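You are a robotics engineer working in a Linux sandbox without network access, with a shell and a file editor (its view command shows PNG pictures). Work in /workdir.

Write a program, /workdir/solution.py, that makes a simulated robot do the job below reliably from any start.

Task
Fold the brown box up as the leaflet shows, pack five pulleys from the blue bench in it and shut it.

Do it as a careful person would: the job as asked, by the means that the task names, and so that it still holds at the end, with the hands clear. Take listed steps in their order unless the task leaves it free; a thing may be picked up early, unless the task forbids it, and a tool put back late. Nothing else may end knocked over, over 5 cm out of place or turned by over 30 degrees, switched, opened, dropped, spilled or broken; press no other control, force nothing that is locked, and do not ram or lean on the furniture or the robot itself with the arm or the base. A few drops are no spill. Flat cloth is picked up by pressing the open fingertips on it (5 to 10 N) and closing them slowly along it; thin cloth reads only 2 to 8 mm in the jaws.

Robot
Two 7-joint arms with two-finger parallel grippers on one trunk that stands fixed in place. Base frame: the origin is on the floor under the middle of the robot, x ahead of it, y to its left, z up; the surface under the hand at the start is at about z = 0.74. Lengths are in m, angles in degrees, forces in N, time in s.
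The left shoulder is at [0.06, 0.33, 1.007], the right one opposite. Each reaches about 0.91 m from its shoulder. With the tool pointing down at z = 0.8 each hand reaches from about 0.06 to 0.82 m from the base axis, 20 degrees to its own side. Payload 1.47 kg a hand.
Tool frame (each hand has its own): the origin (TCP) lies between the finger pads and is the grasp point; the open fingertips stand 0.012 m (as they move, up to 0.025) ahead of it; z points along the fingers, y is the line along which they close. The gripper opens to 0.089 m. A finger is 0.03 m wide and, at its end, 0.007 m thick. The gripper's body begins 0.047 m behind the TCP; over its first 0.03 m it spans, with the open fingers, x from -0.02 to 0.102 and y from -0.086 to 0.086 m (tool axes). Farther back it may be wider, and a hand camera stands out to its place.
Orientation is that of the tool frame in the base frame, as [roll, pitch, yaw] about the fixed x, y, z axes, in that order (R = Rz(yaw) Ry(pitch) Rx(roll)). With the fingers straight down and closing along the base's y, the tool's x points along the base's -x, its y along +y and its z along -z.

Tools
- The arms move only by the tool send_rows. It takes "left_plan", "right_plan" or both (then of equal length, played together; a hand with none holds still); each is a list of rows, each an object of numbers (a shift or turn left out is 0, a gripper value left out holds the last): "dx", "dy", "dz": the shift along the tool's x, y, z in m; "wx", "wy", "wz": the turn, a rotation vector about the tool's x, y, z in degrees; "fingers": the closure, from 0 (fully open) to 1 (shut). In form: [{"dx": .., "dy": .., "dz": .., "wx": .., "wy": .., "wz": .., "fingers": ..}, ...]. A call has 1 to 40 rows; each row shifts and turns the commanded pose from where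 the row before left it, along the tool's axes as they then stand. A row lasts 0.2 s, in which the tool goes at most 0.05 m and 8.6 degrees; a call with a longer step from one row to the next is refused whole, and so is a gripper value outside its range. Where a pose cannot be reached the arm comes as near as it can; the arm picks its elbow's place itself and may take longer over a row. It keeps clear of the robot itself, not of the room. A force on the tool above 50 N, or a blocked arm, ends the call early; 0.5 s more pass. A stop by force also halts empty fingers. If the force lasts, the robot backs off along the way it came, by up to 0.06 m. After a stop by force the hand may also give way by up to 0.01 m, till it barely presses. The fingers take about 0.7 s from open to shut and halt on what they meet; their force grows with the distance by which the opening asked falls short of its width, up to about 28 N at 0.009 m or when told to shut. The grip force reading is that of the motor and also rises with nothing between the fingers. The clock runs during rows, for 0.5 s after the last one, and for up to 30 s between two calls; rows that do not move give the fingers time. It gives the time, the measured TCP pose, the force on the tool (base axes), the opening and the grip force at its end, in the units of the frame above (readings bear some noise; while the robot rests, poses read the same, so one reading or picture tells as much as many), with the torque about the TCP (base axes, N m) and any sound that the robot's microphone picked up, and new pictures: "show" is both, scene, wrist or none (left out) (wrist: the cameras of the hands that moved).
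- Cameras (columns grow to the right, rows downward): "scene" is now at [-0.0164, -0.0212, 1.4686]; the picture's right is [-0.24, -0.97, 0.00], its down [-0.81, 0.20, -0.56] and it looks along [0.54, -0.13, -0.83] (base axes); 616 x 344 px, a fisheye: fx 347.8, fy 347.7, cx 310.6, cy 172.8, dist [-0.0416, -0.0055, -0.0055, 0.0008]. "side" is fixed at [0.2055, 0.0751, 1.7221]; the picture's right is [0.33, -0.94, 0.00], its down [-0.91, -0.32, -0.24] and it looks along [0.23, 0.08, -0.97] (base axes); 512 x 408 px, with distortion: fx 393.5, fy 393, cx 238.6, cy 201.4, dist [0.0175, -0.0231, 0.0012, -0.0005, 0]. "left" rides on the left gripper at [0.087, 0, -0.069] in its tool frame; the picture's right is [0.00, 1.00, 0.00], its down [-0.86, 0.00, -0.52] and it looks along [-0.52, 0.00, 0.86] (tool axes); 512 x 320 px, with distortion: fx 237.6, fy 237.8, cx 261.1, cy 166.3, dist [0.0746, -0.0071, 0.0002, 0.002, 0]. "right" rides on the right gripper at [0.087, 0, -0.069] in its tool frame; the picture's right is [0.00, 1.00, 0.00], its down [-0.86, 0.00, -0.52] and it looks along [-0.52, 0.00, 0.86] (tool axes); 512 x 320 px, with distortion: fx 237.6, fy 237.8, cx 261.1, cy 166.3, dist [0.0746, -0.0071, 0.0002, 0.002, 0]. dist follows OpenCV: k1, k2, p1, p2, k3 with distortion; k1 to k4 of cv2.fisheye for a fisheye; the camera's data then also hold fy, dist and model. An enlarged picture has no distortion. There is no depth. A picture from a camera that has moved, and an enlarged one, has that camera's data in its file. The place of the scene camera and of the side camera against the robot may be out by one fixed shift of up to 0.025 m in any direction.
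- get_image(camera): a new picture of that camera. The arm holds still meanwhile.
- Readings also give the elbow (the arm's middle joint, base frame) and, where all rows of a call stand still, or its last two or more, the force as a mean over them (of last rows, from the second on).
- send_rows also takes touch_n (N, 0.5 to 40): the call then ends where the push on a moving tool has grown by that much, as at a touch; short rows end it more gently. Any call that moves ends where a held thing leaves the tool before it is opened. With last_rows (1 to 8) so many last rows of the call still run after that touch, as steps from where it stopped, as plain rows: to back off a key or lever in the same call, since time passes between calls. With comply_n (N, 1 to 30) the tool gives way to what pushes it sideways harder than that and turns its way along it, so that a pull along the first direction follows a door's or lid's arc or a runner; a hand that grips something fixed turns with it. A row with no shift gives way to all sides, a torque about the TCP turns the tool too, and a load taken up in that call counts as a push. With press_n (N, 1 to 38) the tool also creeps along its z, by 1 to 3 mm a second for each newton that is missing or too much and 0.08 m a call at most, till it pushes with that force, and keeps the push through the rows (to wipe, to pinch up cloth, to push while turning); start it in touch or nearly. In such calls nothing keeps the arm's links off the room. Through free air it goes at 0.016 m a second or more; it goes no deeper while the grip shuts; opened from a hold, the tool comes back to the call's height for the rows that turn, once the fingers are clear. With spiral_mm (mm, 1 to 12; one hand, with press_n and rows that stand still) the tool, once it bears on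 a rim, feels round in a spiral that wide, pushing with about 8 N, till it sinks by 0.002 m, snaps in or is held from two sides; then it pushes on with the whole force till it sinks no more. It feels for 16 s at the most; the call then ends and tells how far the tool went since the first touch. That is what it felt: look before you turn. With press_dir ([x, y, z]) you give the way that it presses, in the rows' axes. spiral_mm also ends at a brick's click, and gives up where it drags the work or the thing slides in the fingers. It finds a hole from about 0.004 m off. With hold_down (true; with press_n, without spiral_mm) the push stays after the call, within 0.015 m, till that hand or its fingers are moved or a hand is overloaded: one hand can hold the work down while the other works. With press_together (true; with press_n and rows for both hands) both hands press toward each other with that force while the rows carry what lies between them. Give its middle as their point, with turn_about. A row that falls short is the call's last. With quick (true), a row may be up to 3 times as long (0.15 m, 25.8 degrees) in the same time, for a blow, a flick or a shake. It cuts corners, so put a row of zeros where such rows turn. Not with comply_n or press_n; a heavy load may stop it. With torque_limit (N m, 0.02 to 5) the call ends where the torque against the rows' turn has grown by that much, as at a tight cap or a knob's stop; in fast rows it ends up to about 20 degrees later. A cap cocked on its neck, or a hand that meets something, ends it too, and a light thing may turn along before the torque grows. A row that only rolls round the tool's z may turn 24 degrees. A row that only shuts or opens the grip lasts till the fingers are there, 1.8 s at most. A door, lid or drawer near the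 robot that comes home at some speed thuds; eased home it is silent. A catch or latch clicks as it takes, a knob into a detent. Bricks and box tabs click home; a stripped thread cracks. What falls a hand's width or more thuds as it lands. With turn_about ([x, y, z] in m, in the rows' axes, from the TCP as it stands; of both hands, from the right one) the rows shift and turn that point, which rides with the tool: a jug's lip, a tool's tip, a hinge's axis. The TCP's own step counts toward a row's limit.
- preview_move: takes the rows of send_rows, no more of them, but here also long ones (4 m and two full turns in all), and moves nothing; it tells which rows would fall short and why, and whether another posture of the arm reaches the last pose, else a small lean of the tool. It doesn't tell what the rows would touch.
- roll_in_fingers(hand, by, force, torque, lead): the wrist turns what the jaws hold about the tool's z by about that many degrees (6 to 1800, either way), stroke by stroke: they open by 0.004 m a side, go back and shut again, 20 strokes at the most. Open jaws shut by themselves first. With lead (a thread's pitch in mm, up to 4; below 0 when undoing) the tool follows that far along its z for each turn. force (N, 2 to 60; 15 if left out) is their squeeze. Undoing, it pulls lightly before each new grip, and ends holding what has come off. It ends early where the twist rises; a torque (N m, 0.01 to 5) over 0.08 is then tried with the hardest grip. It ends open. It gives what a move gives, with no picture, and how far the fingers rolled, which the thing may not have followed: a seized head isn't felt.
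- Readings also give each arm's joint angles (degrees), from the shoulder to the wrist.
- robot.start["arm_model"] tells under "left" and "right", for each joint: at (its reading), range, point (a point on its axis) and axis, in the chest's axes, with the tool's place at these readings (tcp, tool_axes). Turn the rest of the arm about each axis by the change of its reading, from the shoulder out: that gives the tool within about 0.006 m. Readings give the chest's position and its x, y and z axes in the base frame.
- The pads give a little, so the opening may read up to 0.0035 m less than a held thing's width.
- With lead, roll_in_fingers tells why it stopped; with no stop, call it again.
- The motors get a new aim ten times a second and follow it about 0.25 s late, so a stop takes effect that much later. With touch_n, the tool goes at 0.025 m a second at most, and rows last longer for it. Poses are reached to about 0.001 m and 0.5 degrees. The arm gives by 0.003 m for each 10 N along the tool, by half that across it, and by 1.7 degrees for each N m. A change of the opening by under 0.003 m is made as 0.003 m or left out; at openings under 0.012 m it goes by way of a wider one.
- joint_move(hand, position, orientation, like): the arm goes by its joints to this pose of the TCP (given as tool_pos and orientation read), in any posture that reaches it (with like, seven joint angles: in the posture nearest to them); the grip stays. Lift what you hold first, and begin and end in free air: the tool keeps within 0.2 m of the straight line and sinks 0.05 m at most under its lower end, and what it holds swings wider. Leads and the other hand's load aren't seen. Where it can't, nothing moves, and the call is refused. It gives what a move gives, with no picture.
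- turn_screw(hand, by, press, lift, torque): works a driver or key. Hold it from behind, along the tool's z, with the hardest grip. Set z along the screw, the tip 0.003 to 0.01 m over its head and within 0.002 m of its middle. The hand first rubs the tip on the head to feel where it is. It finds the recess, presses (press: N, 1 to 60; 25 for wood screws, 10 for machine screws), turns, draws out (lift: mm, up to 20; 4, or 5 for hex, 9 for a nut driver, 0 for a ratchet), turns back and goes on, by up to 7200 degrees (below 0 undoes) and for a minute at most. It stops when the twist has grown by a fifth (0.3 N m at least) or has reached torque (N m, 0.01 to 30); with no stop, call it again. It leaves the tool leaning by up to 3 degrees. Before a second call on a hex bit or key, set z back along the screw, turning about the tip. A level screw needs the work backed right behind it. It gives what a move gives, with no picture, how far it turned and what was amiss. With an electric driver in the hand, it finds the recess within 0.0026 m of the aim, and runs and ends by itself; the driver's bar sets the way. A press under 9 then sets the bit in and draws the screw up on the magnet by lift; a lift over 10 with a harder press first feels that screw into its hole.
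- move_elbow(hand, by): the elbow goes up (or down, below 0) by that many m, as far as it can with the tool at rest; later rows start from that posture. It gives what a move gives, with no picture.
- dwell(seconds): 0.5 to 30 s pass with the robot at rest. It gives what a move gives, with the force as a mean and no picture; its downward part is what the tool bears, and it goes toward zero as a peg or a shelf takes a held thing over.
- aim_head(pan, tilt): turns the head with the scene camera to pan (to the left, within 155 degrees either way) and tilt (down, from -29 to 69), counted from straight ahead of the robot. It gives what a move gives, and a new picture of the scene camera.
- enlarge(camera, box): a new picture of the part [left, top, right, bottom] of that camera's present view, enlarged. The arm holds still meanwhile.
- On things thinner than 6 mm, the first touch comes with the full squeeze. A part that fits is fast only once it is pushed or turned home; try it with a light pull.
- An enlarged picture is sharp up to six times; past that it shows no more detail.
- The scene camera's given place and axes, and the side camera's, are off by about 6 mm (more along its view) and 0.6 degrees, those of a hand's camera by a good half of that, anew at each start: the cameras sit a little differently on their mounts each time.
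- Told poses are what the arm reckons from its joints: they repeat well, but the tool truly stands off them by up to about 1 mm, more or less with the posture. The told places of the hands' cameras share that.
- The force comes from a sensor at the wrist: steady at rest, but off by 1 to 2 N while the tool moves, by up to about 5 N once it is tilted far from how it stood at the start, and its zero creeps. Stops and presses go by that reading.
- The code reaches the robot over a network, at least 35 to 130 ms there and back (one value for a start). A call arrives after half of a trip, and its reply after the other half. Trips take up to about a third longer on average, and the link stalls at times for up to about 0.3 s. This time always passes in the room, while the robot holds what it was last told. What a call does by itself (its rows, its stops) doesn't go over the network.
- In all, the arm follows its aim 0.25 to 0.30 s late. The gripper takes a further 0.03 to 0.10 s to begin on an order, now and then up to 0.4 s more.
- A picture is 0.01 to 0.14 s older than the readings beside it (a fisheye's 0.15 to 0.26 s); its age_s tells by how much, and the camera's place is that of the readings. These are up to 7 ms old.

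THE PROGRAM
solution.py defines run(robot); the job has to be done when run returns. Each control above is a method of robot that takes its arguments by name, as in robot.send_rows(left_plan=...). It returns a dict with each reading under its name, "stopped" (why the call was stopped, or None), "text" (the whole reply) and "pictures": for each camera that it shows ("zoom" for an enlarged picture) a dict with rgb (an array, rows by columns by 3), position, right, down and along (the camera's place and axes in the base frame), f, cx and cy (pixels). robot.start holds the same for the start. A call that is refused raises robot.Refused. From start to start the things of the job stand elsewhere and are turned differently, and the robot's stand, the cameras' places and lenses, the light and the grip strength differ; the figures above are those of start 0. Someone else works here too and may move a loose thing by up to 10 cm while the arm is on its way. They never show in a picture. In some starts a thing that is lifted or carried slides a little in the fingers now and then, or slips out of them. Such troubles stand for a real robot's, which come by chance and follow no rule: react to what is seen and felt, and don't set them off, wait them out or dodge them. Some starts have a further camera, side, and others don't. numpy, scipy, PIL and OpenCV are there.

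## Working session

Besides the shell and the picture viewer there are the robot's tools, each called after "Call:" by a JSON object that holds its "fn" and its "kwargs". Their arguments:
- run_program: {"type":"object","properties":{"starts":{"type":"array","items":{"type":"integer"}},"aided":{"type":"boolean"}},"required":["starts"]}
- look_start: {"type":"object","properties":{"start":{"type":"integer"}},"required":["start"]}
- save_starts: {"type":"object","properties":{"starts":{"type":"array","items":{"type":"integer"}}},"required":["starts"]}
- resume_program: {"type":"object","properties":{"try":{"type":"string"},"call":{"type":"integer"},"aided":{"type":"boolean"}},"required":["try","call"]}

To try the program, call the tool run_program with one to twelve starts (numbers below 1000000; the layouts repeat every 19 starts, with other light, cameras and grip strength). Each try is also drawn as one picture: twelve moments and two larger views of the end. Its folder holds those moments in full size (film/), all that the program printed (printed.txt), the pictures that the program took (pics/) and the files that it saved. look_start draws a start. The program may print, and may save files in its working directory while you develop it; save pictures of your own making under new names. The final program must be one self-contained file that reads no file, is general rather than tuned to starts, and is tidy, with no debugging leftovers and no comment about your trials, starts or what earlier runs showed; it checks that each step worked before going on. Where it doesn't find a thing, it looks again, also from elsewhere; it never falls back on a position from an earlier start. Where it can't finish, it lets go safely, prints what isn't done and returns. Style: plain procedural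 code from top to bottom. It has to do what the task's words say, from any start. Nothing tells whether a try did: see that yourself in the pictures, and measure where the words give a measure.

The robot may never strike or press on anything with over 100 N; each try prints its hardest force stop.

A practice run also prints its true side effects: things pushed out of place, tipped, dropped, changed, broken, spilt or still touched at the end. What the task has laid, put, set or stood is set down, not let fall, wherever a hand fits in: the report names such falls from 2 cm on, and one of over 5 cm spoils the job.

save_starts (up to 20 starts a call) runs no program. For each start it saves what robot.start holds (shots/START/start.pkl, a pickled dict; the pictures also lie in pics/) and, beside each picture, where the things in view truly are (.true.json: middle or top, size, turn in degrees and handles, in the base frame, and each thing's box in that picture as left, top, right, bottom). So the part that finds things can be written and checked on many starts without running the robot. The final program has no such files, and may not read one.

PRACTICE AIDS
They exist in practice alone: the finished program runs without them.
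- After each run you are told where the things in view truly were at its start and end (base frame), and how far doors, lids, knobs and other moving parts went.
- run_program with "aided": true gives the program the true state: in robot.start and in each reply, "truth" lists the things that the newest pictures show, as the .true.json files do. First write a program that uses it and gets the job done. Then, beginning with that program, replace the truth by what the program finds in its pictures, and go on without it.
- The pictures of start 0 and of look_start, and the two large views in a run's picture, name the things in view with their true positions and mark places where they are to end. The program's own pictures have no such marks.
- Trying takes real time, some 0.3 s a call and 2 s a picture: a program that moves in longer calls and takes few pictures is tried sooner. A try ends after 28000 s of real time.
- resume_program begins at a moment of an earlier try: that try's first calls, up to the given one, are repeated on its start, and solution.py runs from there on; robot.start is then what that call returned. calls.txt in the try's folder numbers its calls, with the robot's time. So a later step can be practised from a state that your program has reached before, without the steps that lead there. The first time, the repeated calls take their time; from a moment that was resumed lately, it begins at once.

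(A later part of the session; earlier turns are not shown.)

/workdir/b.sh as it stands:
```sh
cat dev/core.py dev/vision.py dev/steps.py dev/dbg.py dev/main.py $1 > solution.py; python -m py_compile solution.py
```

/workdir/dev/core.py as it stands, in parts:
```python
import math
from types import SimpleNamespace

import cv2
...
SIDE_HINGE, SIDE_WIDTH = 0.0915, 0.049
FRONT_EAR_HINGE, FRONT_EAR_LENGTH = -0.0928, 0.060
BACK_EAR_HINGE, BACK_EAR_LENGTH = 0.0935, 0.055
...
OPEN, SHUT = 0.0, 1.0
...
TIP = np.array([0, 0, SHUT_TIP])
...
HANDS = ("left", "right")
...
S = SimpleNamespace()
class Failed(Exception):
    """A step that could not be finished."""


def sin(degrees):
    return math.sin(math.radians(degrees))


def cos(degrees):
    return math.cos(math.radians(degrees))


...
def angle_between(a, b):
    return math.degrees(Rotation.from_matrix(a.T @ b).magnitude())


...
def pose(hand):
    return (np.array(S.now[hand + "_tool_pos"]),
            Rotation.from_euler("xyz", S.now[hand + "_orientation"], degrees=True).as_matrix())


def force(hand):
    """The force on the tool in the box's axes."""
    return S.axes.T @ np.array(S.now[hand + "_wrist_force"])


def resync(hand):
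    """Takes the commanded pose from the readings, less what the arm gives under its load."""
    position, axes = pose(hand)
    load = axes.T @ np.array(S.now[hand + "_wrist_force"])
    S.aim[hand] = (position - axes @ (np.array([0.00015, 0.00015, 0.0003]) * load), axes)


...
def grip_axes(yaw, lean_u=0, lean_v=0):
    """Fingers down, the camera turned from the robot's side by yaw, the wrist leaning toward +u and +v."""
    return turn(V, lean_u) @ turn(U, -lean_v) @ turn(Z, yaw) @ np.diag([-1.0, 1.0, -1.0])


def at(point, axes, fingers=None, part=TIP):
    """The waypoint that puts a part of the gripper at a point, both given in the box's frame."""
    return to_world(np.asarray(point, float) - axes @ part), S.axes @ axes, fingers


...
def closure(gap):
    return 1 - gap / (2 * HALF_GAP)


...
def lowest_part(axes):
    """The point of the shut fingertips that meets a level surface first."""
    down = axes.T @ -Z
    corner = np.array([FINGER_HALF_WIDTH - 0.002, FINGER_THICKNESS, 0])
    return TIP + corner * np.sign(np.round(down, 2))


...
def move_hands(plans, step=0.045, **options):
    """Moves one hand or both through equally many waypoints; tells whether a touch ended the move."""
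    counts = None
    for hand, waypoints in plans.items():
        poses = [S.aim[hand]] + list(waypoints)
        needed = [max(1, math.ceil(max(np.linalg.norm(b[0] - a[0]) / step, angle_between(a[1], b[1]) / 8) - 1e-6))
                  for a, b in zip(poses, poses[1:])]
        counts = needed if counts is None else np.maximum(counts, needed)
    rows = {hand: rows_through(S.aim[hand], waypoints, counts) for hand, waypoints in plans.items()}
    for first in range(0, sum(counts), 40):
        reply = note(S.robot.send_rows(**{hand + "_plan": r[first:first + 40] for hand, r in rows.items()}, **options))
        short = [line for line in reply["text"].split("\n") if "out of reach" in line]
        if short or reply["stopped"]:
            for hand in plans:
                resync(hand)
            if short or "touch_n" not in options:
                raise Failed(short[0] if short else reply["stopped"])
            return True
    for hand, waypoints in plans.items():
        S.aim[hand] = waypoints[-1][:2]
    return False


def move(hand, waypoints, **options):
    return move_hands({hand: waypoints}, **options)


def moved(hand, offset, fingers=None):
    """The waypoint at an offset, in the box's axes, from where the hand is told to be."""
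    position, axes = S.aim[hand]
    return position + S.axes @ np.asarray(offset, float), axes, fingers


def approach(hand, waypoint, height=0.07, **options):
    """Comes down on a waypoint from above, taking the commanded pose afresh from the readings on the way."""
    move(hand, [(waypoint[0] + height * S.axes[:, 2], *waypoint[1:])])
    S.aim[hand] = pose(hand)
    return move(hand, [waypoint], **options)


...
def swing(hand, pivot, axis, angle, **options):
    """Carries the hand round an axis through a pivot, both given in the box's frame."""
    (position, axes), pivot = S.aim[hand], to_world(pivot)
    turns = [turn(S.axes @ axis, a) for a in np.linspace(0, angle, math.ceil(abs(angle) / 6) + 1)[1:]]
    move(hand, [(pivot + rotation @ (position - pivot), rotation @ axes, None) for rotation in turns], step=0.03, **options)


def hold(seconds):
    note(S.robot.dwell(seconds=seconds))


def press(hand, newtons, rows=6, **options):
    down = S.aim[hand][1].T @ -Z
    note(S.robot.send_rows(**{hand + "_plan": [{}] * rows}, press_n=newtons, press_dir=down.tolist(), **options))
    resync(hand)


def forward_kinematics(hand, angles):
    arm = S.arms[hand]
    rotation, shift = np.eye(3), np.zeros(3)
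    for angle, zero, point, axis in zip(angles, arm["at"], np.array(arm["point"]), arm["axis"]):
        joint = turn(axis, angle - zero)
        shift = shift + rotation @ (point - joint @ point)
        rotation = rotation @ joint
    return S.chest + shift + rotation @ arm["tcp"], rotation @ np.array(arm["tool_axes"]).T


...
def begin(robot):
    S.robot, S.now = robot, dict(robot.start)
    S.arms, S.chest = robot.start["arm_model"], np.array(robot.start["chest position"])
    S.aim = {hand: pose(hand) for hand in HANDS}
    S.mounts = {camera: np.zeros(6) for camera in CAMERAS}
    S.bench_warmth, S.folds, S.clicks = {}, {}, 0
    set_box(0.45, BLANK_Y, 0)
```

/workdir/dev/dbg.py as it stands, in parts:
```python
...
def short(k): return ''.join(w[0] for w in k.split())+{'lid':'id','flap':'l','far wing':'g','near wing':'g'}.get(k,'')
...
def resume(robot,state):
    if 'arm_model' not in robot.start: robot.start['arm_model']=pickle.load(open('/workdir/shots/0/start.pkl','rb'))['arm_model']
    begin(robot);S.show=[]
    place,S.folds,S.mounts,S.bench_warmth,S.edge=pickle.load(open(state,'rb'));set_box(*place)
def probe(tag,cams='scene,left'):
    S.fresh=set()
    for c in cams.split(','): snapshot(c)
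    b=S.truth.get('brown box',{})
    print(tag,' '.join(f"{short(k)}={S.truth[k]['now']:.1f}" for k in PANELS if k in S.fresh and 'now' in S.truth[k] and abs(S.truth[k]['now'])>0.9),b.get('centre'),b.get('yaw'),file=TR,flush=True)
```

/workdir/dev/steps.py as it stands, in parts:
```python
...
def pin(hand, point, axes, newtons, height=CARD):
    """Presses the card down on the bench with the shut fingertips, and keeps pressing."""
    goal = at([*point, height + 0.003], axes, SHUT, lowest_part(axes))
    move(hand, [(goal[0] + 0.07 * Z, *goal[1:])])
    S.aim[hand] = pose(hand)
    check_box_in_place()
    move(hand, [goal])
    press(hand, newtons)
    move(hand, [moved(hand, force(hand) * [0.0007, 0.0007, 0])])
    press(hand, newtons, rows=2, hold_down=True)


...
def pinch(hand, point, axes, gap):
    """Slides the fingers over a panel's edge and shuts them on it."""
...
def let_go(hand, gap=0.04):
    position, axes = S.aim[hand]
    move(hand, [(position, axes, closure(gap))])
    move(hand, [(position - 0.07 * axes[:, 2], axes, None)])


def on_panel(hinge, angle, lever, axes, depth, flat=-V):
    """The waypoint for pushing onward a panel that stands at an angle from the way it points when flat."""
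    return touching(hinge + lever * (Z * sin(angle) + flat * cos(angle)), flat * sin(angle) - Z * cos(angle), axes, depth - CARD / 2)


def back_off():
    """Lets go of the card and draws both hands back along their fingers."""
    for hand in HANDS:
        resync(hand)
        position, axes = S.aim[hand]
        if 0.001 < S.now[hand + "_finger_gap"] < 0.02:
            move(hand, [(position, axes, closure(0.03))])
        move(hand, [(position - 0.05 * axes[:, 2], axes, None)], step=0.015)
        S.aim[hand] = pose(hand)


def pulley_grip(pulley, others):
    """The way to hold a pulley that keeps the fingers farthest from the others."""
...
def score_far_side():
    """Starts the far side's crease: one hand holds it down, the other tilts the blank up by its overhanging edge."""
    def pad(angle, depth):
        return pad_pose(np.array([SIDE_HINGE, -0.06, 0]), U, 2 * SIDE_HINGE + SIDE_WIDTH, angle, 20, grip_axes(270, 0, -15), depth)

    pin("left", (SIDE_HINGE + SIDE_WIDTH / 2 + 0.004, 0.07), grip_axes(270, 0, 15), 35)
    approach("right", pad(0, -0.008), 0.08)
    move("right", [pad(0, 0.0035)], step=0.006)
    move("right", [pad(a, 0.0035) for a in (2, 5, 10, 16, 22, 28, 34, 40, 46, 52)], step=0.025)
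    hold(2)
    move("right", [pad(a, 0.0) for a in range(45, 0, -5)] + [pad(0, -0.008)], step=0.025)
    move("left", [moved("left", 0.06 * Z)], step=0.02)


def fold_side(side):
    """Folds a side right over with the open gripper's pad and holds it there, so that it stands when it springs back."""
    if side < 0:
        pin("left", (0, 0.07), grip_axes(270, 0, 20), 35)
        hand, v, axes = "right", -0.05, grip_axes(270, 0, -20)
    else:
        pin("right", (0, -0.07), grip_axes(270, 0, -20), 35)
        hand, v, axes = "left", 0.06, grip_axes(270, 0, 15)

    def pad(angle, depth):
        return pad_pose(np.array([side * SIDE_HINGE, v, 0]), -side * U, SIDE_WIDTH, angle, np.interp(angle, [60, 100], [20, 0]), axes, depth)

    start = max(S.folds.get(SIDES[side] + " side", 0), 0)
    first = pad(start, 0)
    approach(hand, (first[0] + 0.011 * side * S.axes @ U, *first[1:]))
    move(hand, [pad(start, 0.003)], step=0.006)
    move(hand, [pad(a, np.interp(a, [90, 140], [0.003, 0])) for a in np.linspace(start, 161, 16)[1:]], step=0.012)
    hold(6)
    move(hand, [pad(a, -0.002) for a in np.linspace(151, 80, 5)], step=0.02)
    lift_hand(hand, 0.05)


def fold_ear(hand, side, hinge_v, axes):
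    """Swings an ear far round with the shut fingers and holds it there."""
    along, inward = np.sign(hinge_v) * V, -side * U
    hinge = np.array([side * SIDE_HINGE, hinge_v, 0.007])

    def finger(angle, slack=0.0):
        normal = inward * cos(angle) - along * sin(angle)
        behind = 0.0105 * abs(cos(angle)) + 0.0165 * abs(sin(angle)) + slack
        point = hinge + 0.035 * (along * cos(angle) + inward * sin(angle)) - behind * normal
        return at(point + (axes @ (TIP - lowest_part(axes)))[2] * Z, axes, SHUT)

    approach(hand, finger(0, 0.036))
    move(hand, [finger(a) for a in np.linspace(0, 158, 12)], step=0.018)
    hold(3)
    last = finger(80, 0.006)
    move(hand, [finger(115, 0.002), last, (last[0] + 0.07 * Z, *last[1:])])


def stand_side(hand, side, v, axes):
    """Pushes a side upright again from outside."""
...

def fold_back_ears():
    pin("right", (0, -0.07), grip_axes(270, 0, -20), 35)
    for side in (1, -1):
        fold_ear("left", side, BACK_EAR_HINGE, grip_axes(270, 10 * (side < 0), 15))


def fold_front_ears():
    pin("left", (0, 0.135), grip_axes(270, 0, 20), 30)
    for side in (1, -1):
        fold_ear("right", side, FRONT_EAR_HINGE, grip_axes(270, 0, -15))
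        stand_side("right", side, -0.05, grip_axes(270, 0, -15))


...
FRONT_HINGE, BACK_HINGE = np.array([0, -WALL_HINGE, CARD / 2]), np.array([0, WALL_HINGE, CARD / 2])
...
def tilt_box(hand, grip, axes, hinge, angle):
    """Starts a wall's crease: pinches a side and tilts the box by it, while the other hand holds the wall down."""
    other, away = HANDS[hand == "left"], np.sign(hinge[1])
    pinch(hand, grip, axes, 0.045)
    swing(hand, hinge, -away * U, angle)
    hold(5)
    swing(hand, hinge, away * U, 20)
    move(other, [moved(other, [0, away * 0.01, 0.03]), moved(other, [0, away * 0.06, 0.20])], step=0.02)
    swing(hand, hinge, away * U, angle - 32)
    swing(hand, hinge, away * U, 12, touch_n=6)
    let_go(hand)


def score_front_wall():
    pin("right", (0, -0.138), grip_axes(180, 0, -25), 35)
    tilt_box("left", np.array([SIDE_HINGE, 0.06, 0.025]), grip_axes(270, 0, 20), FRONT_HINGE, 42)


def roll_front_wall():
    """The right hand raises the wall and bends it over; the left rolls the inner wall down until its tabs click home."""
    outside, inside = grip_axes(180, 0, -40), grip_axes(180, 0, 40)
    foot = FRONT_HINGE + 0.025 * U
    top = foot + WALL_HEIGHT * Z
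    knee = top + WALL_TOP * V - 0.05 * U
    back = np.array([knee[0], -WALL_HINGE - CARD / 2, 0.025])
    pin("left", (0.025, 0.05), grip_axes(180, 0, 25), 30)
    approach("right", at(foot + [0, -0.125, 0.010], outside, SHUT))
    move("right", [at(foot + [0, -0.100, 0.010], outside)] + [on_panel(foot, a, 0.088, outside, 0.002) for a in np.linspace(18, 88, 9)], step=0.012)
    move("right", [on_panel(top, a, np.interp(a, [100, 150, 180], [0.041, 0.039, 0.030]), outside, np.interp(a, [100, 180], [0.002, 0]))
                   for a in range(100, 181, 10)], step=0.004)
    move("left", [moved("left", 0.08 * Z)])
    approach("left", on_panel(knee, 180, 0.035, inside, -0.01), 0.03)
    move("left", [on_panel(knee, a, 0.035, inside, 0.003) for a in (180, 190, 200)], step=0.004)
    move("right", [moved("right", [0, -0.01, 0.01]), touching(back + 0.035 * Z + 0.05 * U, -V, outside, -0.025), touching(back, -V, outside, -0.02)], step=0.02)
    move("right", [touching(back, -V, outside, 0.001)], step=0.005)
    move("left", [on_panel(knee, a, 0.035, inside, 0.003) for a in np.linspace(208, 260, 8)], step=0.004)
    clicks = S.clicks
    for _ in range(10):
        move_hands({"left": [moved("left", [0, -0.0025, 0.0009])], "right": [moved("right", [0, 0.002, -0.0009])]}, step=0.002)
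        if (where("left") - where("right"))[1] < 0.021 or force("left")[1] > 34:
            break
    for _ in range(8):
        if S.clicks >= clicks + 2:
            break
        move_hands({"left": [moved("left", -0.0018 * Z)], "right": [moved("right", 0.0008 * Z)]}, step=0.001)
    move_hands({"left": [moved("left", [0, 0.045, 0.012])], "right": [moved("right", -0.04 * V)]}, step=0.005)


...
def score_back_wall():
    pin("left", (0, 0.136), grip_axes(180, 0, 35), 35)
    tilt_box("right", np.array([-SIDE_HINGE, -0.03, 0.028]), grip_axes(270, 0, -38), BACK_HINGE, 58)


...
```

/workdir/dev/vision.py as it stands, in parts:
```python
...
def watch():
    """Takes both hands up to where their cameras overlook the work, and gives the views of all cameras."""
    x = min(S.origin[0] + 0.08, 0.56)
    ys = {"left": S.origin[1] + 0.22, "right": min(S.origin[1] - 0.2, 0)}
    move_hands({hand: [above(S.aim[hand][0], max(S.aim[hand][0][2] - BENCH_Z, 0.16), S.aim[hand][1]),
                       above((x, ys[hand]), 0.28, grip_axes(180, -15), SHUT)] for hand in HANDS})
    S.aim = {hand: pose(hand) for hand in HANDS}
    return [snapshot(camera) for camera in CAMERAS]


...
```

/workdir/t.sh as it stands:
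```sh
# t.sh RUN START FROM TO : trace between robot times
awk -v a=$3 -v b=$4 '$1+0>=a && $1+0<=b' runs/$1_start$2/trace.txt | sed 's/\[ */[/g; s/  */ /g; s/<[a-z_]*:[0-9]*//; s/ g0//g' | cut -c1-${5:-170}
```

View /workdir/tmp/a.png

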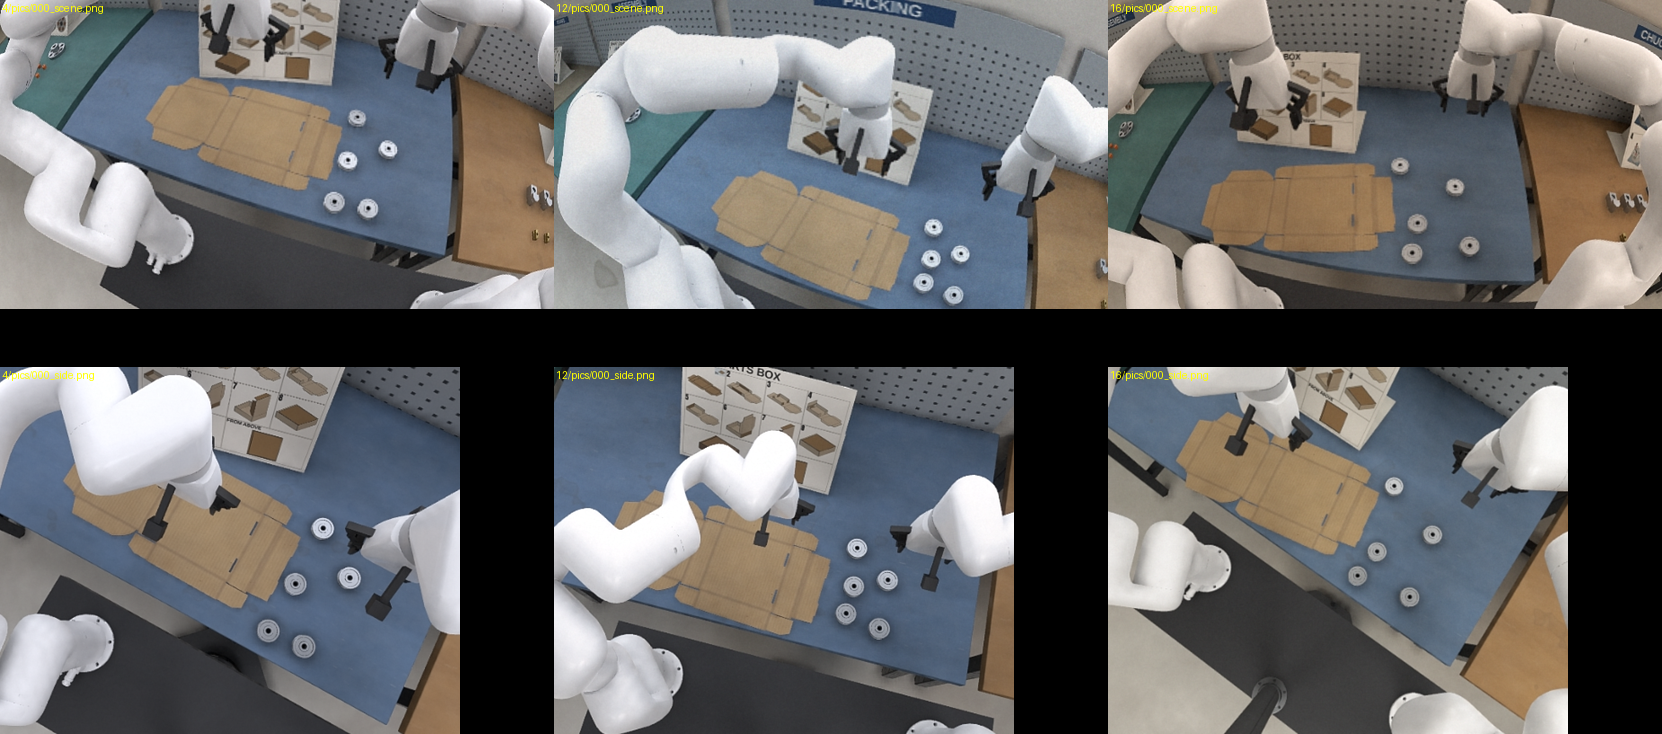

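```bash
cd /workdir && cp -r dev old/dev_ctx5 && python - <<'E'
import re
def sub(f,a,b,n=1):
    s=open(f).read(); assert s.count(a)>=1,(f,a); open(f,'w').write(s.replace(a,b) if n==0 else s.replace(a,b,n))
c='dev/core.py'
sub(c,'import math\n','import math\nfrom contextlib import suppress\n')
sub(c,'''    """A step that could not be finished."""
''','''    """A step that could not be finished."""


class OutOfReach(Failed):
    """A move that fell short."""
''')
sub(c,'''            if short or "touch_n" not in options:
                raise Failed(short[0] if short else reply["stopped"])
            return True
''','''            if reply["stopped"] and "touch_n" not in options:
                raise Failed(reply["stopped"])
            if short:
                raise OutOfReach(short[0])
            return True
''')
sub(c,'''def forward_kinematics''','''def unpin(hand):
    """Eases a pressing hand off the way it took up its load, so that the card stays where it is."""
    if hand in S.pins:
        move(hand, [moved(hand, S.pins.pop(hand))], step=0.004)


def forward_kinematics''')
sub(c,'S.bench_warmth, S.folds, S.clicks = {}, {}, 0','S.bench_warmth, S.folds, S.pins, S.clicks = {}, {}, {}, 0')
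s='dev/steps.py'
sub(s,'''    move(hand, [moved(hand, force(hand) * [0.0007, 0.0007, 0])])
    press(hand, newtons, rows=2, hold_down=True)
''','''    relief = force(hand) * [0.0007, 0.0007, 0]
    move(hand, [moved(hand, relief)])
    S.pins[hand] = (0.002 + 0.0003 * newtons) * Z - relief
    press(hand, newtons, rows=2, hold_down=True)
''')
sub(s,'''    for hand in HANDS:
        resync(hand)
        position, axes = S.aim[hand]
        if 0.001 < S.now[hand + "_finger_gap"] < 0.02:
            move(hand, [(position, axes, closure(0.03))])
        move(hand, [(position - 0.05 * axes[:, 2], axes, None)], step=0.015)
        S.aim[hand] = pose(hand)
''','''    for hand in HANDS:
        with suppress(Failed):
            resync(hand)
            unpin(hand)
            position, axes = S.aim[hand]
            if 0.001 < S.now[hand + "_finger_gap"] < 0.02:
                move(hand, [(position, axes, closure(0.03))])
            move(hand, [(position - 0.05 * axes[:, 2], axes, None)], step=0.015)
        S.aim[hand] = pose(hand)
''')
sub(s,'''    move("left", [moved("left", 0.06 * Z)], step=0.02)


def fold_side''','''

def fold_side''')
sub(s,'''def fold_ear(hand, side, hinge_v, axes):
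    """Swings an ear far round with the shut fingers and holds it there."""
    along, inward = np.sign(hinge_v) * V, -side * U
    hinge = np.array([side * SIDE_HINGE, hinge_v, 0.007])

    def finger(angle, slack=0.0):
''','''def fold_ear(hand, side, hinge_v, first_lean, last_lean):
    """Swings an ear far round with the shut fingers and holds it there. The fingers never lean over the ear."""
    along, inward = np.sign(hinge_v) * V, -side * U
    hinge = np.array([side * SIDE_HINGE, hinge_v, 0.007])

    def finger(angle, slack=0.0):
        axes = grip_axes(270, *(np.interp(angle, [15, 75], leans) for leans in zip(first_lean, last_lean)))
''')
sub(s,'''def fold_back_ears():
    pin("right", (0, -0.07), grip_axes(270, 0, -20), 35)
    for side in (1, -1):
        fold_ear("left", side, BACK_EAR_HINGE, grip_axes(270, 10 * (side < 0), 15))


def fold_front_ears():
    pin("left", (0, 0.135), grip_axes(270, 0, 20), 30)
    for side in (1, -1):
        fold_ear("right", side, FRONT_EAR_HINGE, grip_axes(270, 0, -15))
        stand_side("right", side, -0.05, grip_axes(270, 0, -15))
''','''def fold_back_ear(side):
    pin("right", (0, -0.07), grip_axes(270, 0, -20), 35)
    fold_ear("left", side, BACK_EAR_HINGE, *(((0, 15), (0, 15)) if side > 0 else ((0, 35), (10, 15))))


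def fold_front_ear(side):
    pin("left", (0, 0.135), grip_axes(270, 0, 20), 30)
    fold_ear("right", side, FRONT_EAR_HINGE, (0, -15), (0, -15))
    stand_side("right", side, -0.05, grip_axes(270, 0, -15))
''')
sub(s,'''    other, away = HANDS[hand == "left"], np.sign(hinge[1])
    pinch(hand, grip, axes, 0.045)
    swing(hand, hinge, -away * U, angle)
    hold(5)
    swing(hand, hinge, away * U, 20)
    move(other, [moved(other, [0, away * 0.01, 0.03]), moved(other, [0, away * 0.06, 0.20])], step=0.02)
    swing(hand, hinge, away * U, angle - 32)
    swing(hand, hinge, away * U, 12, touch_n=6)
    let_go(hand)
''','''    other, away = HANDS[hand == "left"], np.sign(hinge[1])

    def tilt_to(goal, **options):
        swing(hand, hinge, -away * U, goal - angle_between(S.axes @ axes, S.aim[hand][1]), **options)

    pinch(hand, grip, axes, 0.045)
    with suppress(OutOfReach):
        tilt_to(angle)
    hold(5)
    tilt_to(angle - 20)
    unpin(other)
    move(other, [moved(other, [0, away * 0.01, 0.02]), moved(other, [0, away * 0.06, 0.19])], step=0.02)
    tilt_to(12)
    tilt_to(0, touch_n=6)
    let_go(hand)
''')
sub(s,'''    move("left", [moved("left", 0.08 * Z)])
    approach("left", on_panel(knee''','''    unpin("left")
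    move("left", [moved("left", 0.07 * Z)])
    approach("left", on_panel(knee''')
sub(s,'''    pin("left", (0, 0.136), grip_axes(180, 0, 35), 35)
    tilt_box("right", np.array([-SIDE_HINGE, -0.03, 0.028]), grip_axes(270, 0, -38), BACK_HINGE, 58)''','''    pin("left", (0.03, 0.136), grip_axes(180, 0, 40), 35)
    tilt_box("right", np.array([-SIDE_HINGE, -0.03, 0.028]), grip_axes(270, 0, -45), BACK_HINGE, 56)''')
v='dev/vision.py'
sub(v,'''    x = min(S.origin[0] + 0.08, 0.56)
''','''    for hand in HANDS:
        unpin(hand)
    x = min(S.origin[0] + 0.08, 0.56)
''')
E
cat > dev/m2.py <<'E'

def run(robot):
    resume(robot,'/workdir/runs/049_start4/state_202.pkl')
    side,hinge_v=-1,BACK_EAR_HINGE
    along, inward = np.sign(hinge_v) * V, -side * U
    hinge = np.array([side * SIDE_HINGE, hinge_v, 0.007])
    def finger(angle, slack=0.0):
        axes = grip_axes(270, *(np.interp(angle, [15, 75], leans) for leans in zip((0,35),(10,15))))
        normal = inward * cos(angle) - along * sin(angle)
        behind = 0.0105 * abs(cos(angle)) + 0.0165 * abs(sin(angle)) + slack
        point = hinge + 0.035 * (along * cos(angle) + inward * sin(angle)) - behind * normal
        return at(point + (axes @ (TIP - lowest_part(axes)))[2] * Z, axes, SHUT)
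    probe('start','scene,side,left')
    w=finger(0,0.036)
    move('left',[moved('left',0.06*Z)])
    approach('left',w)
    for w in [finger(0,s) for s in (0.018,0.008,0.004,0)]+[finger(a) for a in (7,14,21,28,43,57,72,90,110,130,158)]:
        move('left',[w],step=0.018);probe('','side,left')
E
sh b.sh dev/m2.py; sed -n 1,100p runs/050_start4/trace.txt | sed 's/\[ */[/g; s/  */ /g' | cut -c1-200; grep -n "" runs/049_start9/calls.txt | sed -n '215,250p' | cut -c1-100
```

```text
start ns=90.5 nfe=-26.1 nbe=-26.1 fs=79.8 ffe=-11.2 [0.338, 0.176, 0.741] 0.0
229.9 run:1137<<module>:74 l [-120. 128.3 12.3] F[-0.5 -0.2 0.1] g0 r [0.5 -56.7 7.8] F[1.3 1.5 34.8] g0 
 ns=90.5 nfe=-26.1 nbe=-10.6 fs=79.8 ffe=-11.2 [0.338, 0.176, 0.741] 0.0
230.8 run:1137<<module>:74 l [-110.4 128.4 12. ] F[-0.7 -0.3 0.6] g0 r [0.5 -56.7 7.8] F[1. 1.3 35.2] g0 
 bw=2.4 ns=90.6 nbe=2.0 fs=79.8 ffe=-11.2 [0.338, 0.176, 0.741] 0.0
231.8 run:1137<<module>:74 l [-106.5 128.4 12.2] F[-1.1 0.2 -0.2] g0 r [0.5 -56.7 7.8] F[1.2 1.2 34.7] g0 
 bw=2.0 ns=94.5 nfe=-26.1 nbe=3.0 ffe=-11.2 [0.338, 0.176, 0.741] 0.0
232.8 run:1137<<module>:74 l [-102.4 127.9 12.1] F[-1.1 0.2 -0.1] g0 r [0.5 -56.7 7.8] F[1.2 1.2 34.8] g0 
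 bw=1.4 ns=98.6 nfe=-26.1 nbe=4.1 ffe=-11.2 [0.338, 0.176, 0.741] 0.0
233.8 run:1137<<module>:74 l [-100.6 128.9 12.1] F[-2.3 -1.5 0.7] g0 r [0.5 -56.8 7.8] F[1. 1. 35.2] g0 
 ns=98.7 nfe=-26.1 nbe=7.1 ffe=-11.2 [0.338, 0.176, 0.741] 0.0
234.8 run:1137<<module>:74 l [-97.6 130.4 12. ] F[-3. -0.9 0.7] g0 r [0.5 -56.8 7.8] F[1.2 1.2 35.2] g0 
 ns=98.7 nfe=-26.1 nbe=12.0 ffe=-11.2 [0.338, 0.176, 0.741] 0.0
235.9 run:1137<<module>:74 l [-95.5 131.3 12.3] F[-5.1 -2.1 1.1] g0 r [0.6 -56.8 7.9] F[1.4 1.4 34.7] g0 
 bw=-1.1 ns=102.6 nfe=-26.1 nbe=12.3 ffe=-11.2 [0.338, 0.176, 0.742] 0.0
236.9 run:1137<<module>:74 l [-93.7 131.7 12.1] F[-8. 0. 2.8] g0 r [0.7 -56.9 8. ] F[1.2 1.1 35.3] g0 
 bw=-2.1 ns=106.3 nfe=-26.1 nbe=12.4 ffe=-11.2 [0.339, 0.176, 0.742] 0.0
237.9 run:1137<<module>:74 l [-85. 132. 12.1] F[-9.1 1.8 6.2] g0 r [2. -58.6 7.9] F[2.5 -1.1 36.2] g0 
 bw=-2.9 ns=108.8 nfe=-26.1 nbe=12.6 ffe=-11.2 [0.343, 0.174, 0.742] -2.0
239.0 run:1137<<module>:74 l [-75.2 131.5 12.7] F[-9.4 7.4 6.5] g0 r [3.6 -61. 8. ] F[3.7 -3.1 35.6] g0 
 bw=-4.1 ns=112.4 nfe=-26.1 nbe=13.0 ffe=-11.2 [0.347, 0.172, 0.743] -4.0
215:215 358.4 s send_rows
216:216 359.4 s send_rows
217:217 360.4 s send_rows
218:218 361.5 s send_rows
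219:219 362.6 s send_rows
220:220 363.7 s send_rows
221:221 364.8 s send_rows
222:222 365.8 s send_rows
223:223 368.5 s send_rows
224:224 371.9 s send_rows
225:225 372.0 s get_image
226:226 372.1 s get_image
227:227 372.2 s get_image
228:228 374.2 s send_rows
229:229 374.3 s get_image
230:230 376.2 s send_rows
231:231 378.0 s send_rows
232:232 378.9 s send_rows
233:233 379.9 s send_rows
234:234 382.2 s send_rows
235:235 382.3 s get_image
236:236 382.4 s get_image
237:237 382.5 s get_image
238:238 385.6 s send_rows
239:239 385.7 s get_image
240:240 386.8 s send_rows
241:241 388.6 s send_rows
242:242 389.5 s send_rows
243:243 390.6 s send_rows
244:244 392.8 s send_rows
245:245 396.4 s send_rows
246:246 396.6 s get_image
247:247 396.7 s get_image
248:248 396.8 s get_image
249:249 398.8 s send_rows
250:250 398.9 s get_image
```

Call:
{"fn": "resume_program", "kwargs": {"try": "049_start4", "call": 143, "aided": true}}

```text
start 4: the program ran to its end; ended at 247 s after 51 calls; force stops 0; side effects: parts box is still touched; parts box left back ear is still touched; picture: runs/051_start4/film.png
truly, at the start (base frame, m): brown box middle [0.424, 0.209, 0.741], turned -1.0 degrees; pulley middle [0.277, -0.018, 0.749], turned -105.0 degrees; brown box inside top [0.424, 0.211, 0.743], turned -1.0 degrees; pulley middle [0.285, -0.103, 0.749], turned -59.0 degrees; pulley middle [0.547, -0.024, 0.749], turned 3.0 degrees; pulley middle [0.4, -0.025, 0.749], turned -40.0 degrees; pulley middle [0.471, -0.128, 0.749], turned 12.0 degrees; brown box left side middle [0.308, 0.211, 0.741], turned to 0.0 degrees (shut 90.0, open 0.0); brown box inner wall middle [0.421, 0.034, 0.741], turned to 0.0 degrees (shut 90.0, open 0.0); brown box back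 wall middle [0.426, 0.33, 0.741], turned to -0.0 degrees (shut 90.0, open 0.0); brown box wall top middle [0.422, 0.061, 0.741], turned to -0.0 degrees (shut 90.0, open 0.0); brown box left back ear middle [0.311, 0.331, 0.741], turned to 0.0 degrees (shut 90.0, open 0.0); brown box right side middle [0.54, 0.208, 0.741], turned to 0.0 degrees (shut 90.0, open 0.0); brown box front wall middle [0.422, 0.089, 0.741], turned to -0.0 degrees (shut 90.0, open 0.0); brown box right back ear middle [0.541, 0.328, 0.741], turned to 0.0 degrees (shut 90.0, open 0.0); brown box left front ear middle [0.307, 0.089, 0.741], turned to -0.0 degrees (shut 90.0, open 0.0)
truly, at the end (base frame, m): brown box middle [0.338, 0.176, 0.741], turned 0.0 degrees; pulley middle [0.368, -0.116, 0.749], turned -46.0 degrees; brown box inside top [0.338, 0.178, 0.743], turned 0.0 degrees; pulley middle [0.552, -0.09, 0.749], turned 3.0 degrees; pulley middle [0.408, -0.19, 0.749], turned 20.0 degrees; pulley middle [0.285, -0.103, 0.749], turned -59.0 degrees; pulley middle [0.471, -0.128, 0.749], turned 12.0 degrees; brown box left back ear middle [0.258, 0.245, 0.766], turned to 152.3 degrees (shut 90.0, open 0.0); brown box front wall middle [0.338, 0.055, 0.742], turned to 0.0 degrees (shut 90.0, open 0.0); brown box left side middle [0.245, 0.176, 0.766], turned to 86.3 degrees (shut 90.0, open 0.0); brown box back wall middle [0.338, 0.297, 0.742], turned to 1.5 degrees (shut 90.0, open 0.0); brown box wall top middle [0.338, 0.028, 0.742], turned to 0.1 degrees (shut 90.0, open 0.0); brown box inner wall middle [0.338, 0.001, 0.742], turned to -0.0 degrees (shut 90.0, open 0.0); brown box right front ear middle [0.44, 0.054, 0.764], turned to -11.2 degrees (shut 90.0, open 0.0);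 brown box right side middle [0.434, 0.176, 0.765], turned to 79.8 degrees (shut 90.0, open 0.0); brown box left front ear middle [0.232, 0.057, 0.765], turned to -26.1 degrees (shut 90.0, open 0.0)
truly, parts that move: brown box left side turns from 90 (shut) to 0 (open) degrees: 0 at the start, 0 to 91.5 on the way, 86.3 at the end; brown box inner wall turns from 90 (shut) to 0 (open) degrees: 0 at the start, 0 to 0 on the way, -0 at the end; brown box back wall turns from 90 (shut) to 0 (open) degrees: -0 at the start, -0 to 2.4 on the way, 1.5 at the end; brown box wall top turns from 90 (shut) to 0 (open) degrees: -0 at the start, -0 to 0.1 on the way, 0.1 at the end; brown box left back ear turns from 90 (shut) to 0 (open) degrees: 0 at the start, -26.1 to 152.3 on the way, 152.3 at the end; brown box right side turns from 90 (shut) to 0 (open) degrees: 0 at the start, 0 to 79.8 on the way, 79.8 at the end; brown box front wall turns from 90 (shut) to 0 (open) degrees: -0 at the start, -0 to -0 on the way, 0 at the end; brown box right back ear turns from 90 (shut) to 0 (open) degrees: 0 at the start, 0 to 0 on the way, 0 at the end
```

```bash
cd /workdir && sed 's/\[ */[/g; s/  */ /g; s/run:[0-9]*<<module>:74//; s/ffe=-11.2//; s/nfe=-26.1//' runs/051_start4/trace.txt | cut -c1-130 | paste - - | cut -c1-200 | tail -17
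```

```text
start ns=90.5  nbe=-26.1 fs=79.8  [0.338, 0.176, 0.741] 0.0	229.9  l [-139.1 129.2 72.3] F[-0.2 -0.6 0.6] g0 r [0.5 -56.7 7.8] F[1.5 1.5 34.2] g0 
231.2  l [-138. 128.3 84.6] F[-0.5 -0.5 -0.2] g0 r [0.5 -56.7 7.8] F[1.2 1.3 34.7] g0 	232.2  l [-138.8 128.1 15. ] F[-0.6 -0.4 0.1] g0 r [0.5 -56.7 7.8] F[1.2 1.4 34.8] g0 
233.0  l [-120.8 128.4 14.5] F[-0.7 -0.1 -0.2] g0 r [0.5 -56.7 7.8] F[1.1 1.1 35. ] g0 	 ns=90.5  nbe=-15.9 fs=79.8  [0.338, 0.176, 0.741] 0.0
234.0  l [-110.9 129.2 14.8] F[-0.5 -0.6 0. ] g0 r [0.5 -56.8 7.8] F[0.9 1.1 35.2] g0 	 ns=90.5  nbe=-5.3 fs=79.8  [0.338, 0.176, 0.741] 0.0
235.1  l [-106.9 128.8 15. ] F[-0.6 -0.5 0.3] g0 r [0.5 -56.8 7.8] F[1. 1.4 34.8] g0 	 bw=2.4 ns=90.5 nbe=-1.3 fs=79.8  [0.338, 0.176, 0.741] 0.0
236.1  l [-103. 127.9 14.9] F[-1. -0.6 0.3] g0 r [0.5 -56.8 7.8] F[1. 1.1 35.4] g0 	 bw=2.3 ns=90.6 nbe=4.3 fs=79.8  [0.338, 0.176, 0.741] 0.0
237.1  l [-100.4 129.6 14. ] F[-1. -0.3 0.5] g0 r [0.5 -56.8 7.8] F[0.9 1. 35.4] g0 	 bw=2.3 ns=90.6 nbe=8.1 fs=79.8  [0.338, 0.176, 0.741] 0.0
238.1  l [-97.9 131.1 14.2] F[-0.6 -0.3 0. ] g0 r [0.5 -56.8 7.8] F[1.3 1.4 34.7] g0 	 bw=2.3 ns=90.6 nbe=11.6 fs=79.8  [0.338, 0.176, 0.741] 0.0
239.0  l [-94.4 131.9 14.1] F[-0.6 0. 0.1] g0 r [0.5 -56.8 7.8] F[1. 1.3 35.1] g0 	 bw=2.2 ns=90.6 nbe=16.7 fs=79.8  [0.338, 0.176, 0.741] 0.0
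240.0  l [-91. 132.4 14. ] F[-0.5 -0.3 0.3] g0 r [0.5 -56.8 7.8] F[1.4 2.2 33.8] g0 	 bw=2.2 ns=90.6 nbe=22.1 fs=79.8  [0.338, 0.176, 0.741] 0.0
241.0  l [-82.2 132. 12.8] F[-1.5 -0.4 0. ] g0 r [0.5 -56.8 7.8] F[0.8 1.7 35.2] g0 	 bw=2.0 ns=91.1 nbe=34.0 fs=79.8  [0.338, 0.176, 0.741] 0.0
242.0  l [-74. 129.5 12.6] F[-1.3 0. -0.2] g0 r [0.5 -56.8 7.8] F[1. 1.1 35.7] g0 	 bw=1.6 ns=91.5 nbe=49.8 fs=79.8  [0.338, 0.176, 0.741] 0.0
242.9  l [-64.9 123.2 11.3] F[-0.9 0.5 -0.1] g0 r [0.5 -56.8 7.8] F[1.1 1.7 34.8] g0 	 bw=1.5 ns=91.3  nbe=67.5 fs=79.8  [0.338, 0.176, 0.741] 0.0
243.9  l [-57.5 110.4 11.7] F[-0.8 0.6 0.5] g0 r [0.5 -56.8 7.8] F[0.9 0.8 35.8] g0 	 bw=1.5 ns=91.1  nbe=88.8 fs=79.8  [0.338, 0.176, 0.741] 0.0
244.9  l [-52.7 99.9 11.1] F[-0.2 0.8 0.4] g0 r [0.5 -56.8 7.8] F[1. 1.2 35. ] g0 	 bw=1.5 ns=91.0  nbe=105.7 fs=79.8  [0.338, 0.176, 0.741] 0.0
245.9  l [-53.5 86.2 10.9] F[0. 0.6 0.2] g0 r [0.5 -56.8 7.8] F[1.3 1.3 34.6] g0 	 bw=1.5 ns=90.7  nbe=125.3 fs=79.8  [0.338, 0.176, 0.741] 0.0
247.1  l [-64.3 67.8 11.4] F[0.3 0.3 0.2] g0 r [0.5 -56.8 7.8] F[1.1 1.1 34.9] g0 	 bw=1.5 ns=86.3  nbe=152.3 fs=79.8  [0.338, 0.176, 0.741] 0.0
```

```bash
cd /workdir && ls runs/049_start9/*.pkl | tr '\n' ' '; cat > dev/m2.py <<'E'

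def run(robot):
    resume(robot,'/workdir/runs/049_start9/state_317.pkl')
    probe('start','scene,side,left,right')
    for _ in range(8):
        move_hands({"left": [moved("left", [0, -0.0025, 0.0009])], "right": [moved("right", [0, 0.002, -0.0009])]}, step=0.002)
        probe('','side,left,right')
        if force('left')[1]>28: break
    for _ in range(8):
        move_hands({"left": [moved("left", -0.0018 * Z)], "right": [moved("right", 0.0008 * Z)]}, step=0.001)
        probe('','side,left,right')
        if S.clicks>=2: break
E
sh b.sh dev/m2.py
```

```text
runs/049_start9/state_125.pkl runs/049_start9/state_156.pkl runs/049_start9/state_189.pkl runs/049_start9/state_229.pkl runs/049_start9/state_278.pkl runs/049_start9/state_317.pkl runs/049_start9/state_372.pkl runs/049_start9/state_382.pkl runs/049_start9/state_396.pkl runs/049_start9/state_422.pkl runs/049_start9/state_440.pkl runs/049_start9/state_461.pkl runs/049_start9/state_59.pkl runs/049_start9/state_75.pkl runs/049_start9/state_83.pkl runs/049_start9/state_97.pkl 
```

Call:
{"fn": "resume_program", "kwargs": {"try": "049_start9", "call": 214, "aided": true}}

```text
start 9: the program ran to its end; ended at 369 s after 36 calls; force stops 0; side effects: parts box front is still touched; parts box inner is still touched; picture: runs/052_start9/film.png
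truly, at the start (base frame, m): brown box middle [0.494, 0.333, 0.741], turned -33.0 degrees; pulley middle [0.418, -0.083, 0.749], turned -64.0 degrees; brown box inside top [0.495, 0.334, 0.743], turned -33.0 degrees; pulley middle [0.5, 0.045, 0.749], turned -42.0 degrees; pulley middle [0.591, -0.047, 0.749], turned -4.0 degrees; pulley middle [0.508, -0.101, 0.749], turned -32.0 degrees; pulley middle [0.392, 0.065, 0.749], turned -96.0 degrees; brown box right side middle [0.59, 0.269, 0.741], turned to 0.0 degrees (shut 90.0, open 0.0); brown box back wall middle [0.56, 0.434, 0.741], turned to -0.0 degrees (shut 90.0, open 0.0); brown box right back ear middle [0.656, 0.37, 0.741], turned to 0.0 degrees (shut 90.0, open 0.0); brown box left side middle [0.397, 0.396, 0.741], turned to 0.0 degrees (shut 90.0, open 0.0); brown box front wall middle [0.428, 0.231, 0.741], turned to -0.0 degrees (shut 90.0, open 0.0); brown box left back ear middle [0.463, 0.496, 0.741], turned to 0.0 degrees (shut 90.0, open 0.0); brown box right front ear middle [0.523, 0.167, 0.741], turned to -0.0 degrees (shut 90.0, open 0.0); brown box lid middle [0.623, 0.53, 0.741], turned to 0.0 degrees (shut 90.0, open 0.0); brown box right lid wing middle [0.713, 0.475, 0.741], turned to 0.0 degrees (shut 90.0, open 0.0)
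truly, at the end (base frame, m): brown box middle [0.453, 0.183, 0.741], turned -7.0 degrees; pulley middle [0.358, -0.151, 0.749], turned -97.0 degrees; brown box inside top [0.454, 0.185, 0.743], turned -7.0 degrees; pulley middle [0.59, -0.126, 0.749], turned -83.0 degrees; pulley middle [0.526, -0.187, 0.749], turned 16.0 degrees; pulley middle [0.508, -0.101, 0.749], turned -32.0 degrees; pulley middle [0.417, -0.084, 0.749], turned -64.0 degrees; brown box inner wall middle [0.442, 0.094, 0.767], turned to 100.9 degrees (shut 90.0, open 0.0); brown box front wall middle [0.441, 0.088, 0.766], turned to 90.4 degrees (shut 90.0, open 0.0); brown box wall top middle [0.441, 0.091, 0.79], turned to 79.6 degrees (shut 90.0, open 0.0); brown box left side middle [0.362, 0.195, 0.766], turned to 88.8 degrees (shut 90.0, open 0.0); brown box right side middle [0.545, 0.171, 0.766], turned to 88.8 degrees (shut 90.0, open 0.0); brown box left back ear middle [0.4, 0.28, 0.766], turned to 98.4 degrees (shut 90.0, open 0.0); brown box right back ear middle [0.53, 0.269, 0.766], turned to 86.3 degrees (shut 90.0, open 0.0); brown box back wall middle [0.469, 0.303, 0.743], turned to 2.7 degrees (shut 90.0, open 0.0); brown box lid middle [0.484, 0.418, 0.745], turned to -1.7 degrees (shut 90.0, open 0.0)
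truly, parts that move: brown box right side turns from 90 (shut) to 0 (open) degrees: 0 at the start, -0.1 to 144.9 on the way, 88.8 at the end; brown box back wall turns from 90 (shut) to 0 (open) degrees: -0 at the start, -0 to 19.2 on the way, 2.7 at the end; brown box right back ear turns from 90 (shut) to 0 (open) degrees: 0 at the start, -24.1 to 150.8 on the way, 86.3 at the end; brown box left side turns from 90 (shut) to 0 (open) degrees: 0 at the start, 0 to 147 on the way, 88.8 at the end; brown box front wall turns from 90 (shut) to 0 (open) degrees: -0 at the start, -0.1 to 90.5 on the way, 90.4 at the end; brown box left back ear turns from 90 (shut) to 0 (open) degrees: 0 at the start, -28.7 to 172 on the way, 98.4 at the end; brown box right front ear turns from 90 (shut) to 0 (open) degrees: -0 at the start, -24.2 to 152.6 on the way, 89.7 at the end; brown box lid turns from 90 (shut) to 0 (open) degrees: 0 at the start, -2.2 to 0.2 on the way, -1.7 at the end
```

```bash
cd /workdir && sed 's/\[ */[/g; s/  */ /g; s/run:[0-9]*<<module>:74//; s/ g0//g' runs/052_start9/trace.txt | cut -c1-150
```

```text
start fw=89.7 wt=69.8 iw=107.5 bw=2.7 lid=-1.6 ns=88.3 nfe=89.7 nbe=98.4 fs=88.3 ffe=89.7 fbe=86.3 [0.453, 0.182, 0.741] -8.0
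358.9  l [-23.3 -80.6 18.3] F[-1.9 24.3 -3.8] r [-22. -99.6 22.1] F[-3.2 -27.1 12.2] 
 fw=90.4 wt=72.5 iw=107.7 bw=2.7 lid=-1.7 ns=88.5 nbe=98.4 fs=88.5 fbe=86.3 [0.453, 0.183, 0.741] -8.0
360.3  l [-23.1 -80.1 18.3] F[-0.8 27.7 -6.1] r [-21.7 -99. 22. ] F[-3.6 -31.2 15.2] 
 fw=90.4 wt=72.3 iw=107.9 bw=2.7 lid=-1.7 ns=88.5 nbe=98.4 fs=88.5 fbe=86.3 [0.453, 0.183, 0.741] -8.0
361.7  l [-22.9 -79.9 18.3] F[-0.8 32.5 -7.9] r [-21.2 -98.6 21.8] F[-4. -34.2 18.5] 
 fw=90.4 wt=71.7 iw=108.4 bw=2.7 lid=-1.7 ns=88.5 nbe=98.4 fs=88.5 fbe=86.3 [0.453, 0.183, 0.741] -8.0
363.1  l [-22.9 -79.9 18.4] F[-2.6 32.8 -3.3] r [-21.2 -98.6 21.7] F[-3.7 -34.1 16.8] 
 fw=90.4 wt=71.4 iw=108.8 bw=2.7 lid=-1.7 ns=88.5 nbe=98.4 fs=88.5 fbe=86.3 [0.453, 0.183, 0.741] -8.0
364.5  l [-22.8 -80. 18.3] F[-4.7 33. 1.8] r [-21.2 -98.7 21.7] F[-3.5 -33. 14.5] 
 fw=90.3 wt=71.4 iw=108.8 bw=2.7 lid=-1.7 ns=88.5 nbe=98.4 fs=88.5 fbe=86.3 [0.453, 0.183, 0.741] -8.0
365.9  l [-22.8 -80. 18.3] F[-5.8 33.2 4.2] r [-21.1 -98.8 21.7] F[-3. -31.9 12.5] 
 fw=90.3 wt=72.0 iw=108.2 bw=2.7 lid=-1.7 ns=88.5 nbe=98.4 fs=88.5 fbe=86.3 [0.453, 0.183, 0.741] -7.0
367.4  l [-22.7 -80.1 18.1] F[-7.8 33.9 9.1] r [-21. -98.8 21.7] F[-2.5 -32.7 10.9] 
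 fw=90.2 wt=73.9 iw=106.4 bw=2.7 lid=-1.7 ns=88.5 nbe=98.4 fs=88.5 fbe=86.3 [0.453, 0.183, 0.741] -7.0
368.8  l [-22.4 -80.1 17.4] F[-9.3 34.6 13.4] r [-21. -98.7 21.6] F[-2.5 -32.7 10.7] heard: click, click 
 fw=90.4 wt=79.6 iw=100.9 bw=2.7 lid=-1.7 ns=88.8 nbe=98.4 fs=88.8 fbe=86.3 [0.453, 0.183, 0.741] -7.0
```

```bash
cd /workdir && ls runs/049_start4 | tr '\n' ' '; sh t.sh 049 4 555 590 150
```

```text
calls.txt film film.png log.txt pics printed.txt solution.py state_108.pkl state_139.pkl state_170.pkl state_202.pkl state_241.pkl state_277.pkl state_323.pkl state_360.pkl state_405.pkl state_415.pkl state_429.pkl state_465.pkl state_546.pkl state_58.pkl state_604.pkl state_605.pkl state_674.pkl state_698.pkl state_721.pkl state_73.pkl state_744.pkl state_81.pkl trace.txt 555.6 press_over:901 l [138. 276.2 79.2] F[-0.3 -0.1 0.9] r [0.7 198.4 10.6] F[1.1 4.7 34.8] 
556.8 press_over:901 l [140. 275.7 9.7] F[0.2 0. 0.9] r [0.8 198.4 10.6] F[1.5 4.8 34.9] 
560.0 press_over:902 l [62.4 275.1 19.3] F[1.7 -0.1 3.9] r [0.8 198.3 10.6] F[1.4 4.6 34.8] 
566.6 hold:209 l [62. 275.1 19.1] F[1.2 0.1 3.5] r [0.8 198.3 10.6] F[1.4 4.7 34.8] 
568.2 press_over:904 l [111.6 275.4 88.3] F[0.1 0. 1.1] r [0.8 198.3 10.6] F[1.5 4.8 34.7] 
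571.0 press_over:901 l [-138.5 274.8 78.9] F[0.4 0.1 0.6] r [0.7 198.3 10.6] F[1.3 4.6 34.8] 
572.0 press_over:901 l [-140. 275.1 10. ] F[0.1 0.1 1.1] r [0.7 198.3 10.6] F[1.3 4.6 34.7] 
575.4 press_over:902 l [-60.5 275.8 19. ] F[-1.4 -0.2 4. ] r [0.7 198.3 10.6] F[1.4 3.9 35.1] 
581.9 hold:209 l [-60.4 275.9 18.7] F[-0.8 -0.3 3.8] r [0.7 198.3 10.6] F[1.4 4.4 34.7] 
583.5 press_over:904 l [-111.3 275.6 87.8] F[-0.2 -0.1 0.7] r [0.7 198.3 10.6] F[1.5 4.6 34.6] 
585.8 press_over:901 l [-0.3 379.8 82.2] F[-0. 0.1 0.8] r [0.7 198.2 10.6] F[1.4 4.5 34.9] 
586.8 press_over:901 l [-0.4 378.6 10.5] F[0.3 0.4 0.6] r [0.7 198.2 10.6] F[1.4 4.5 34.9] 
590.0 press_over:902 l [-0.8 328.2 31.3] F[1.2 3.5 0. ] r [0.7 198.2 10.6] F[1.3 4.1 35.1] 
```

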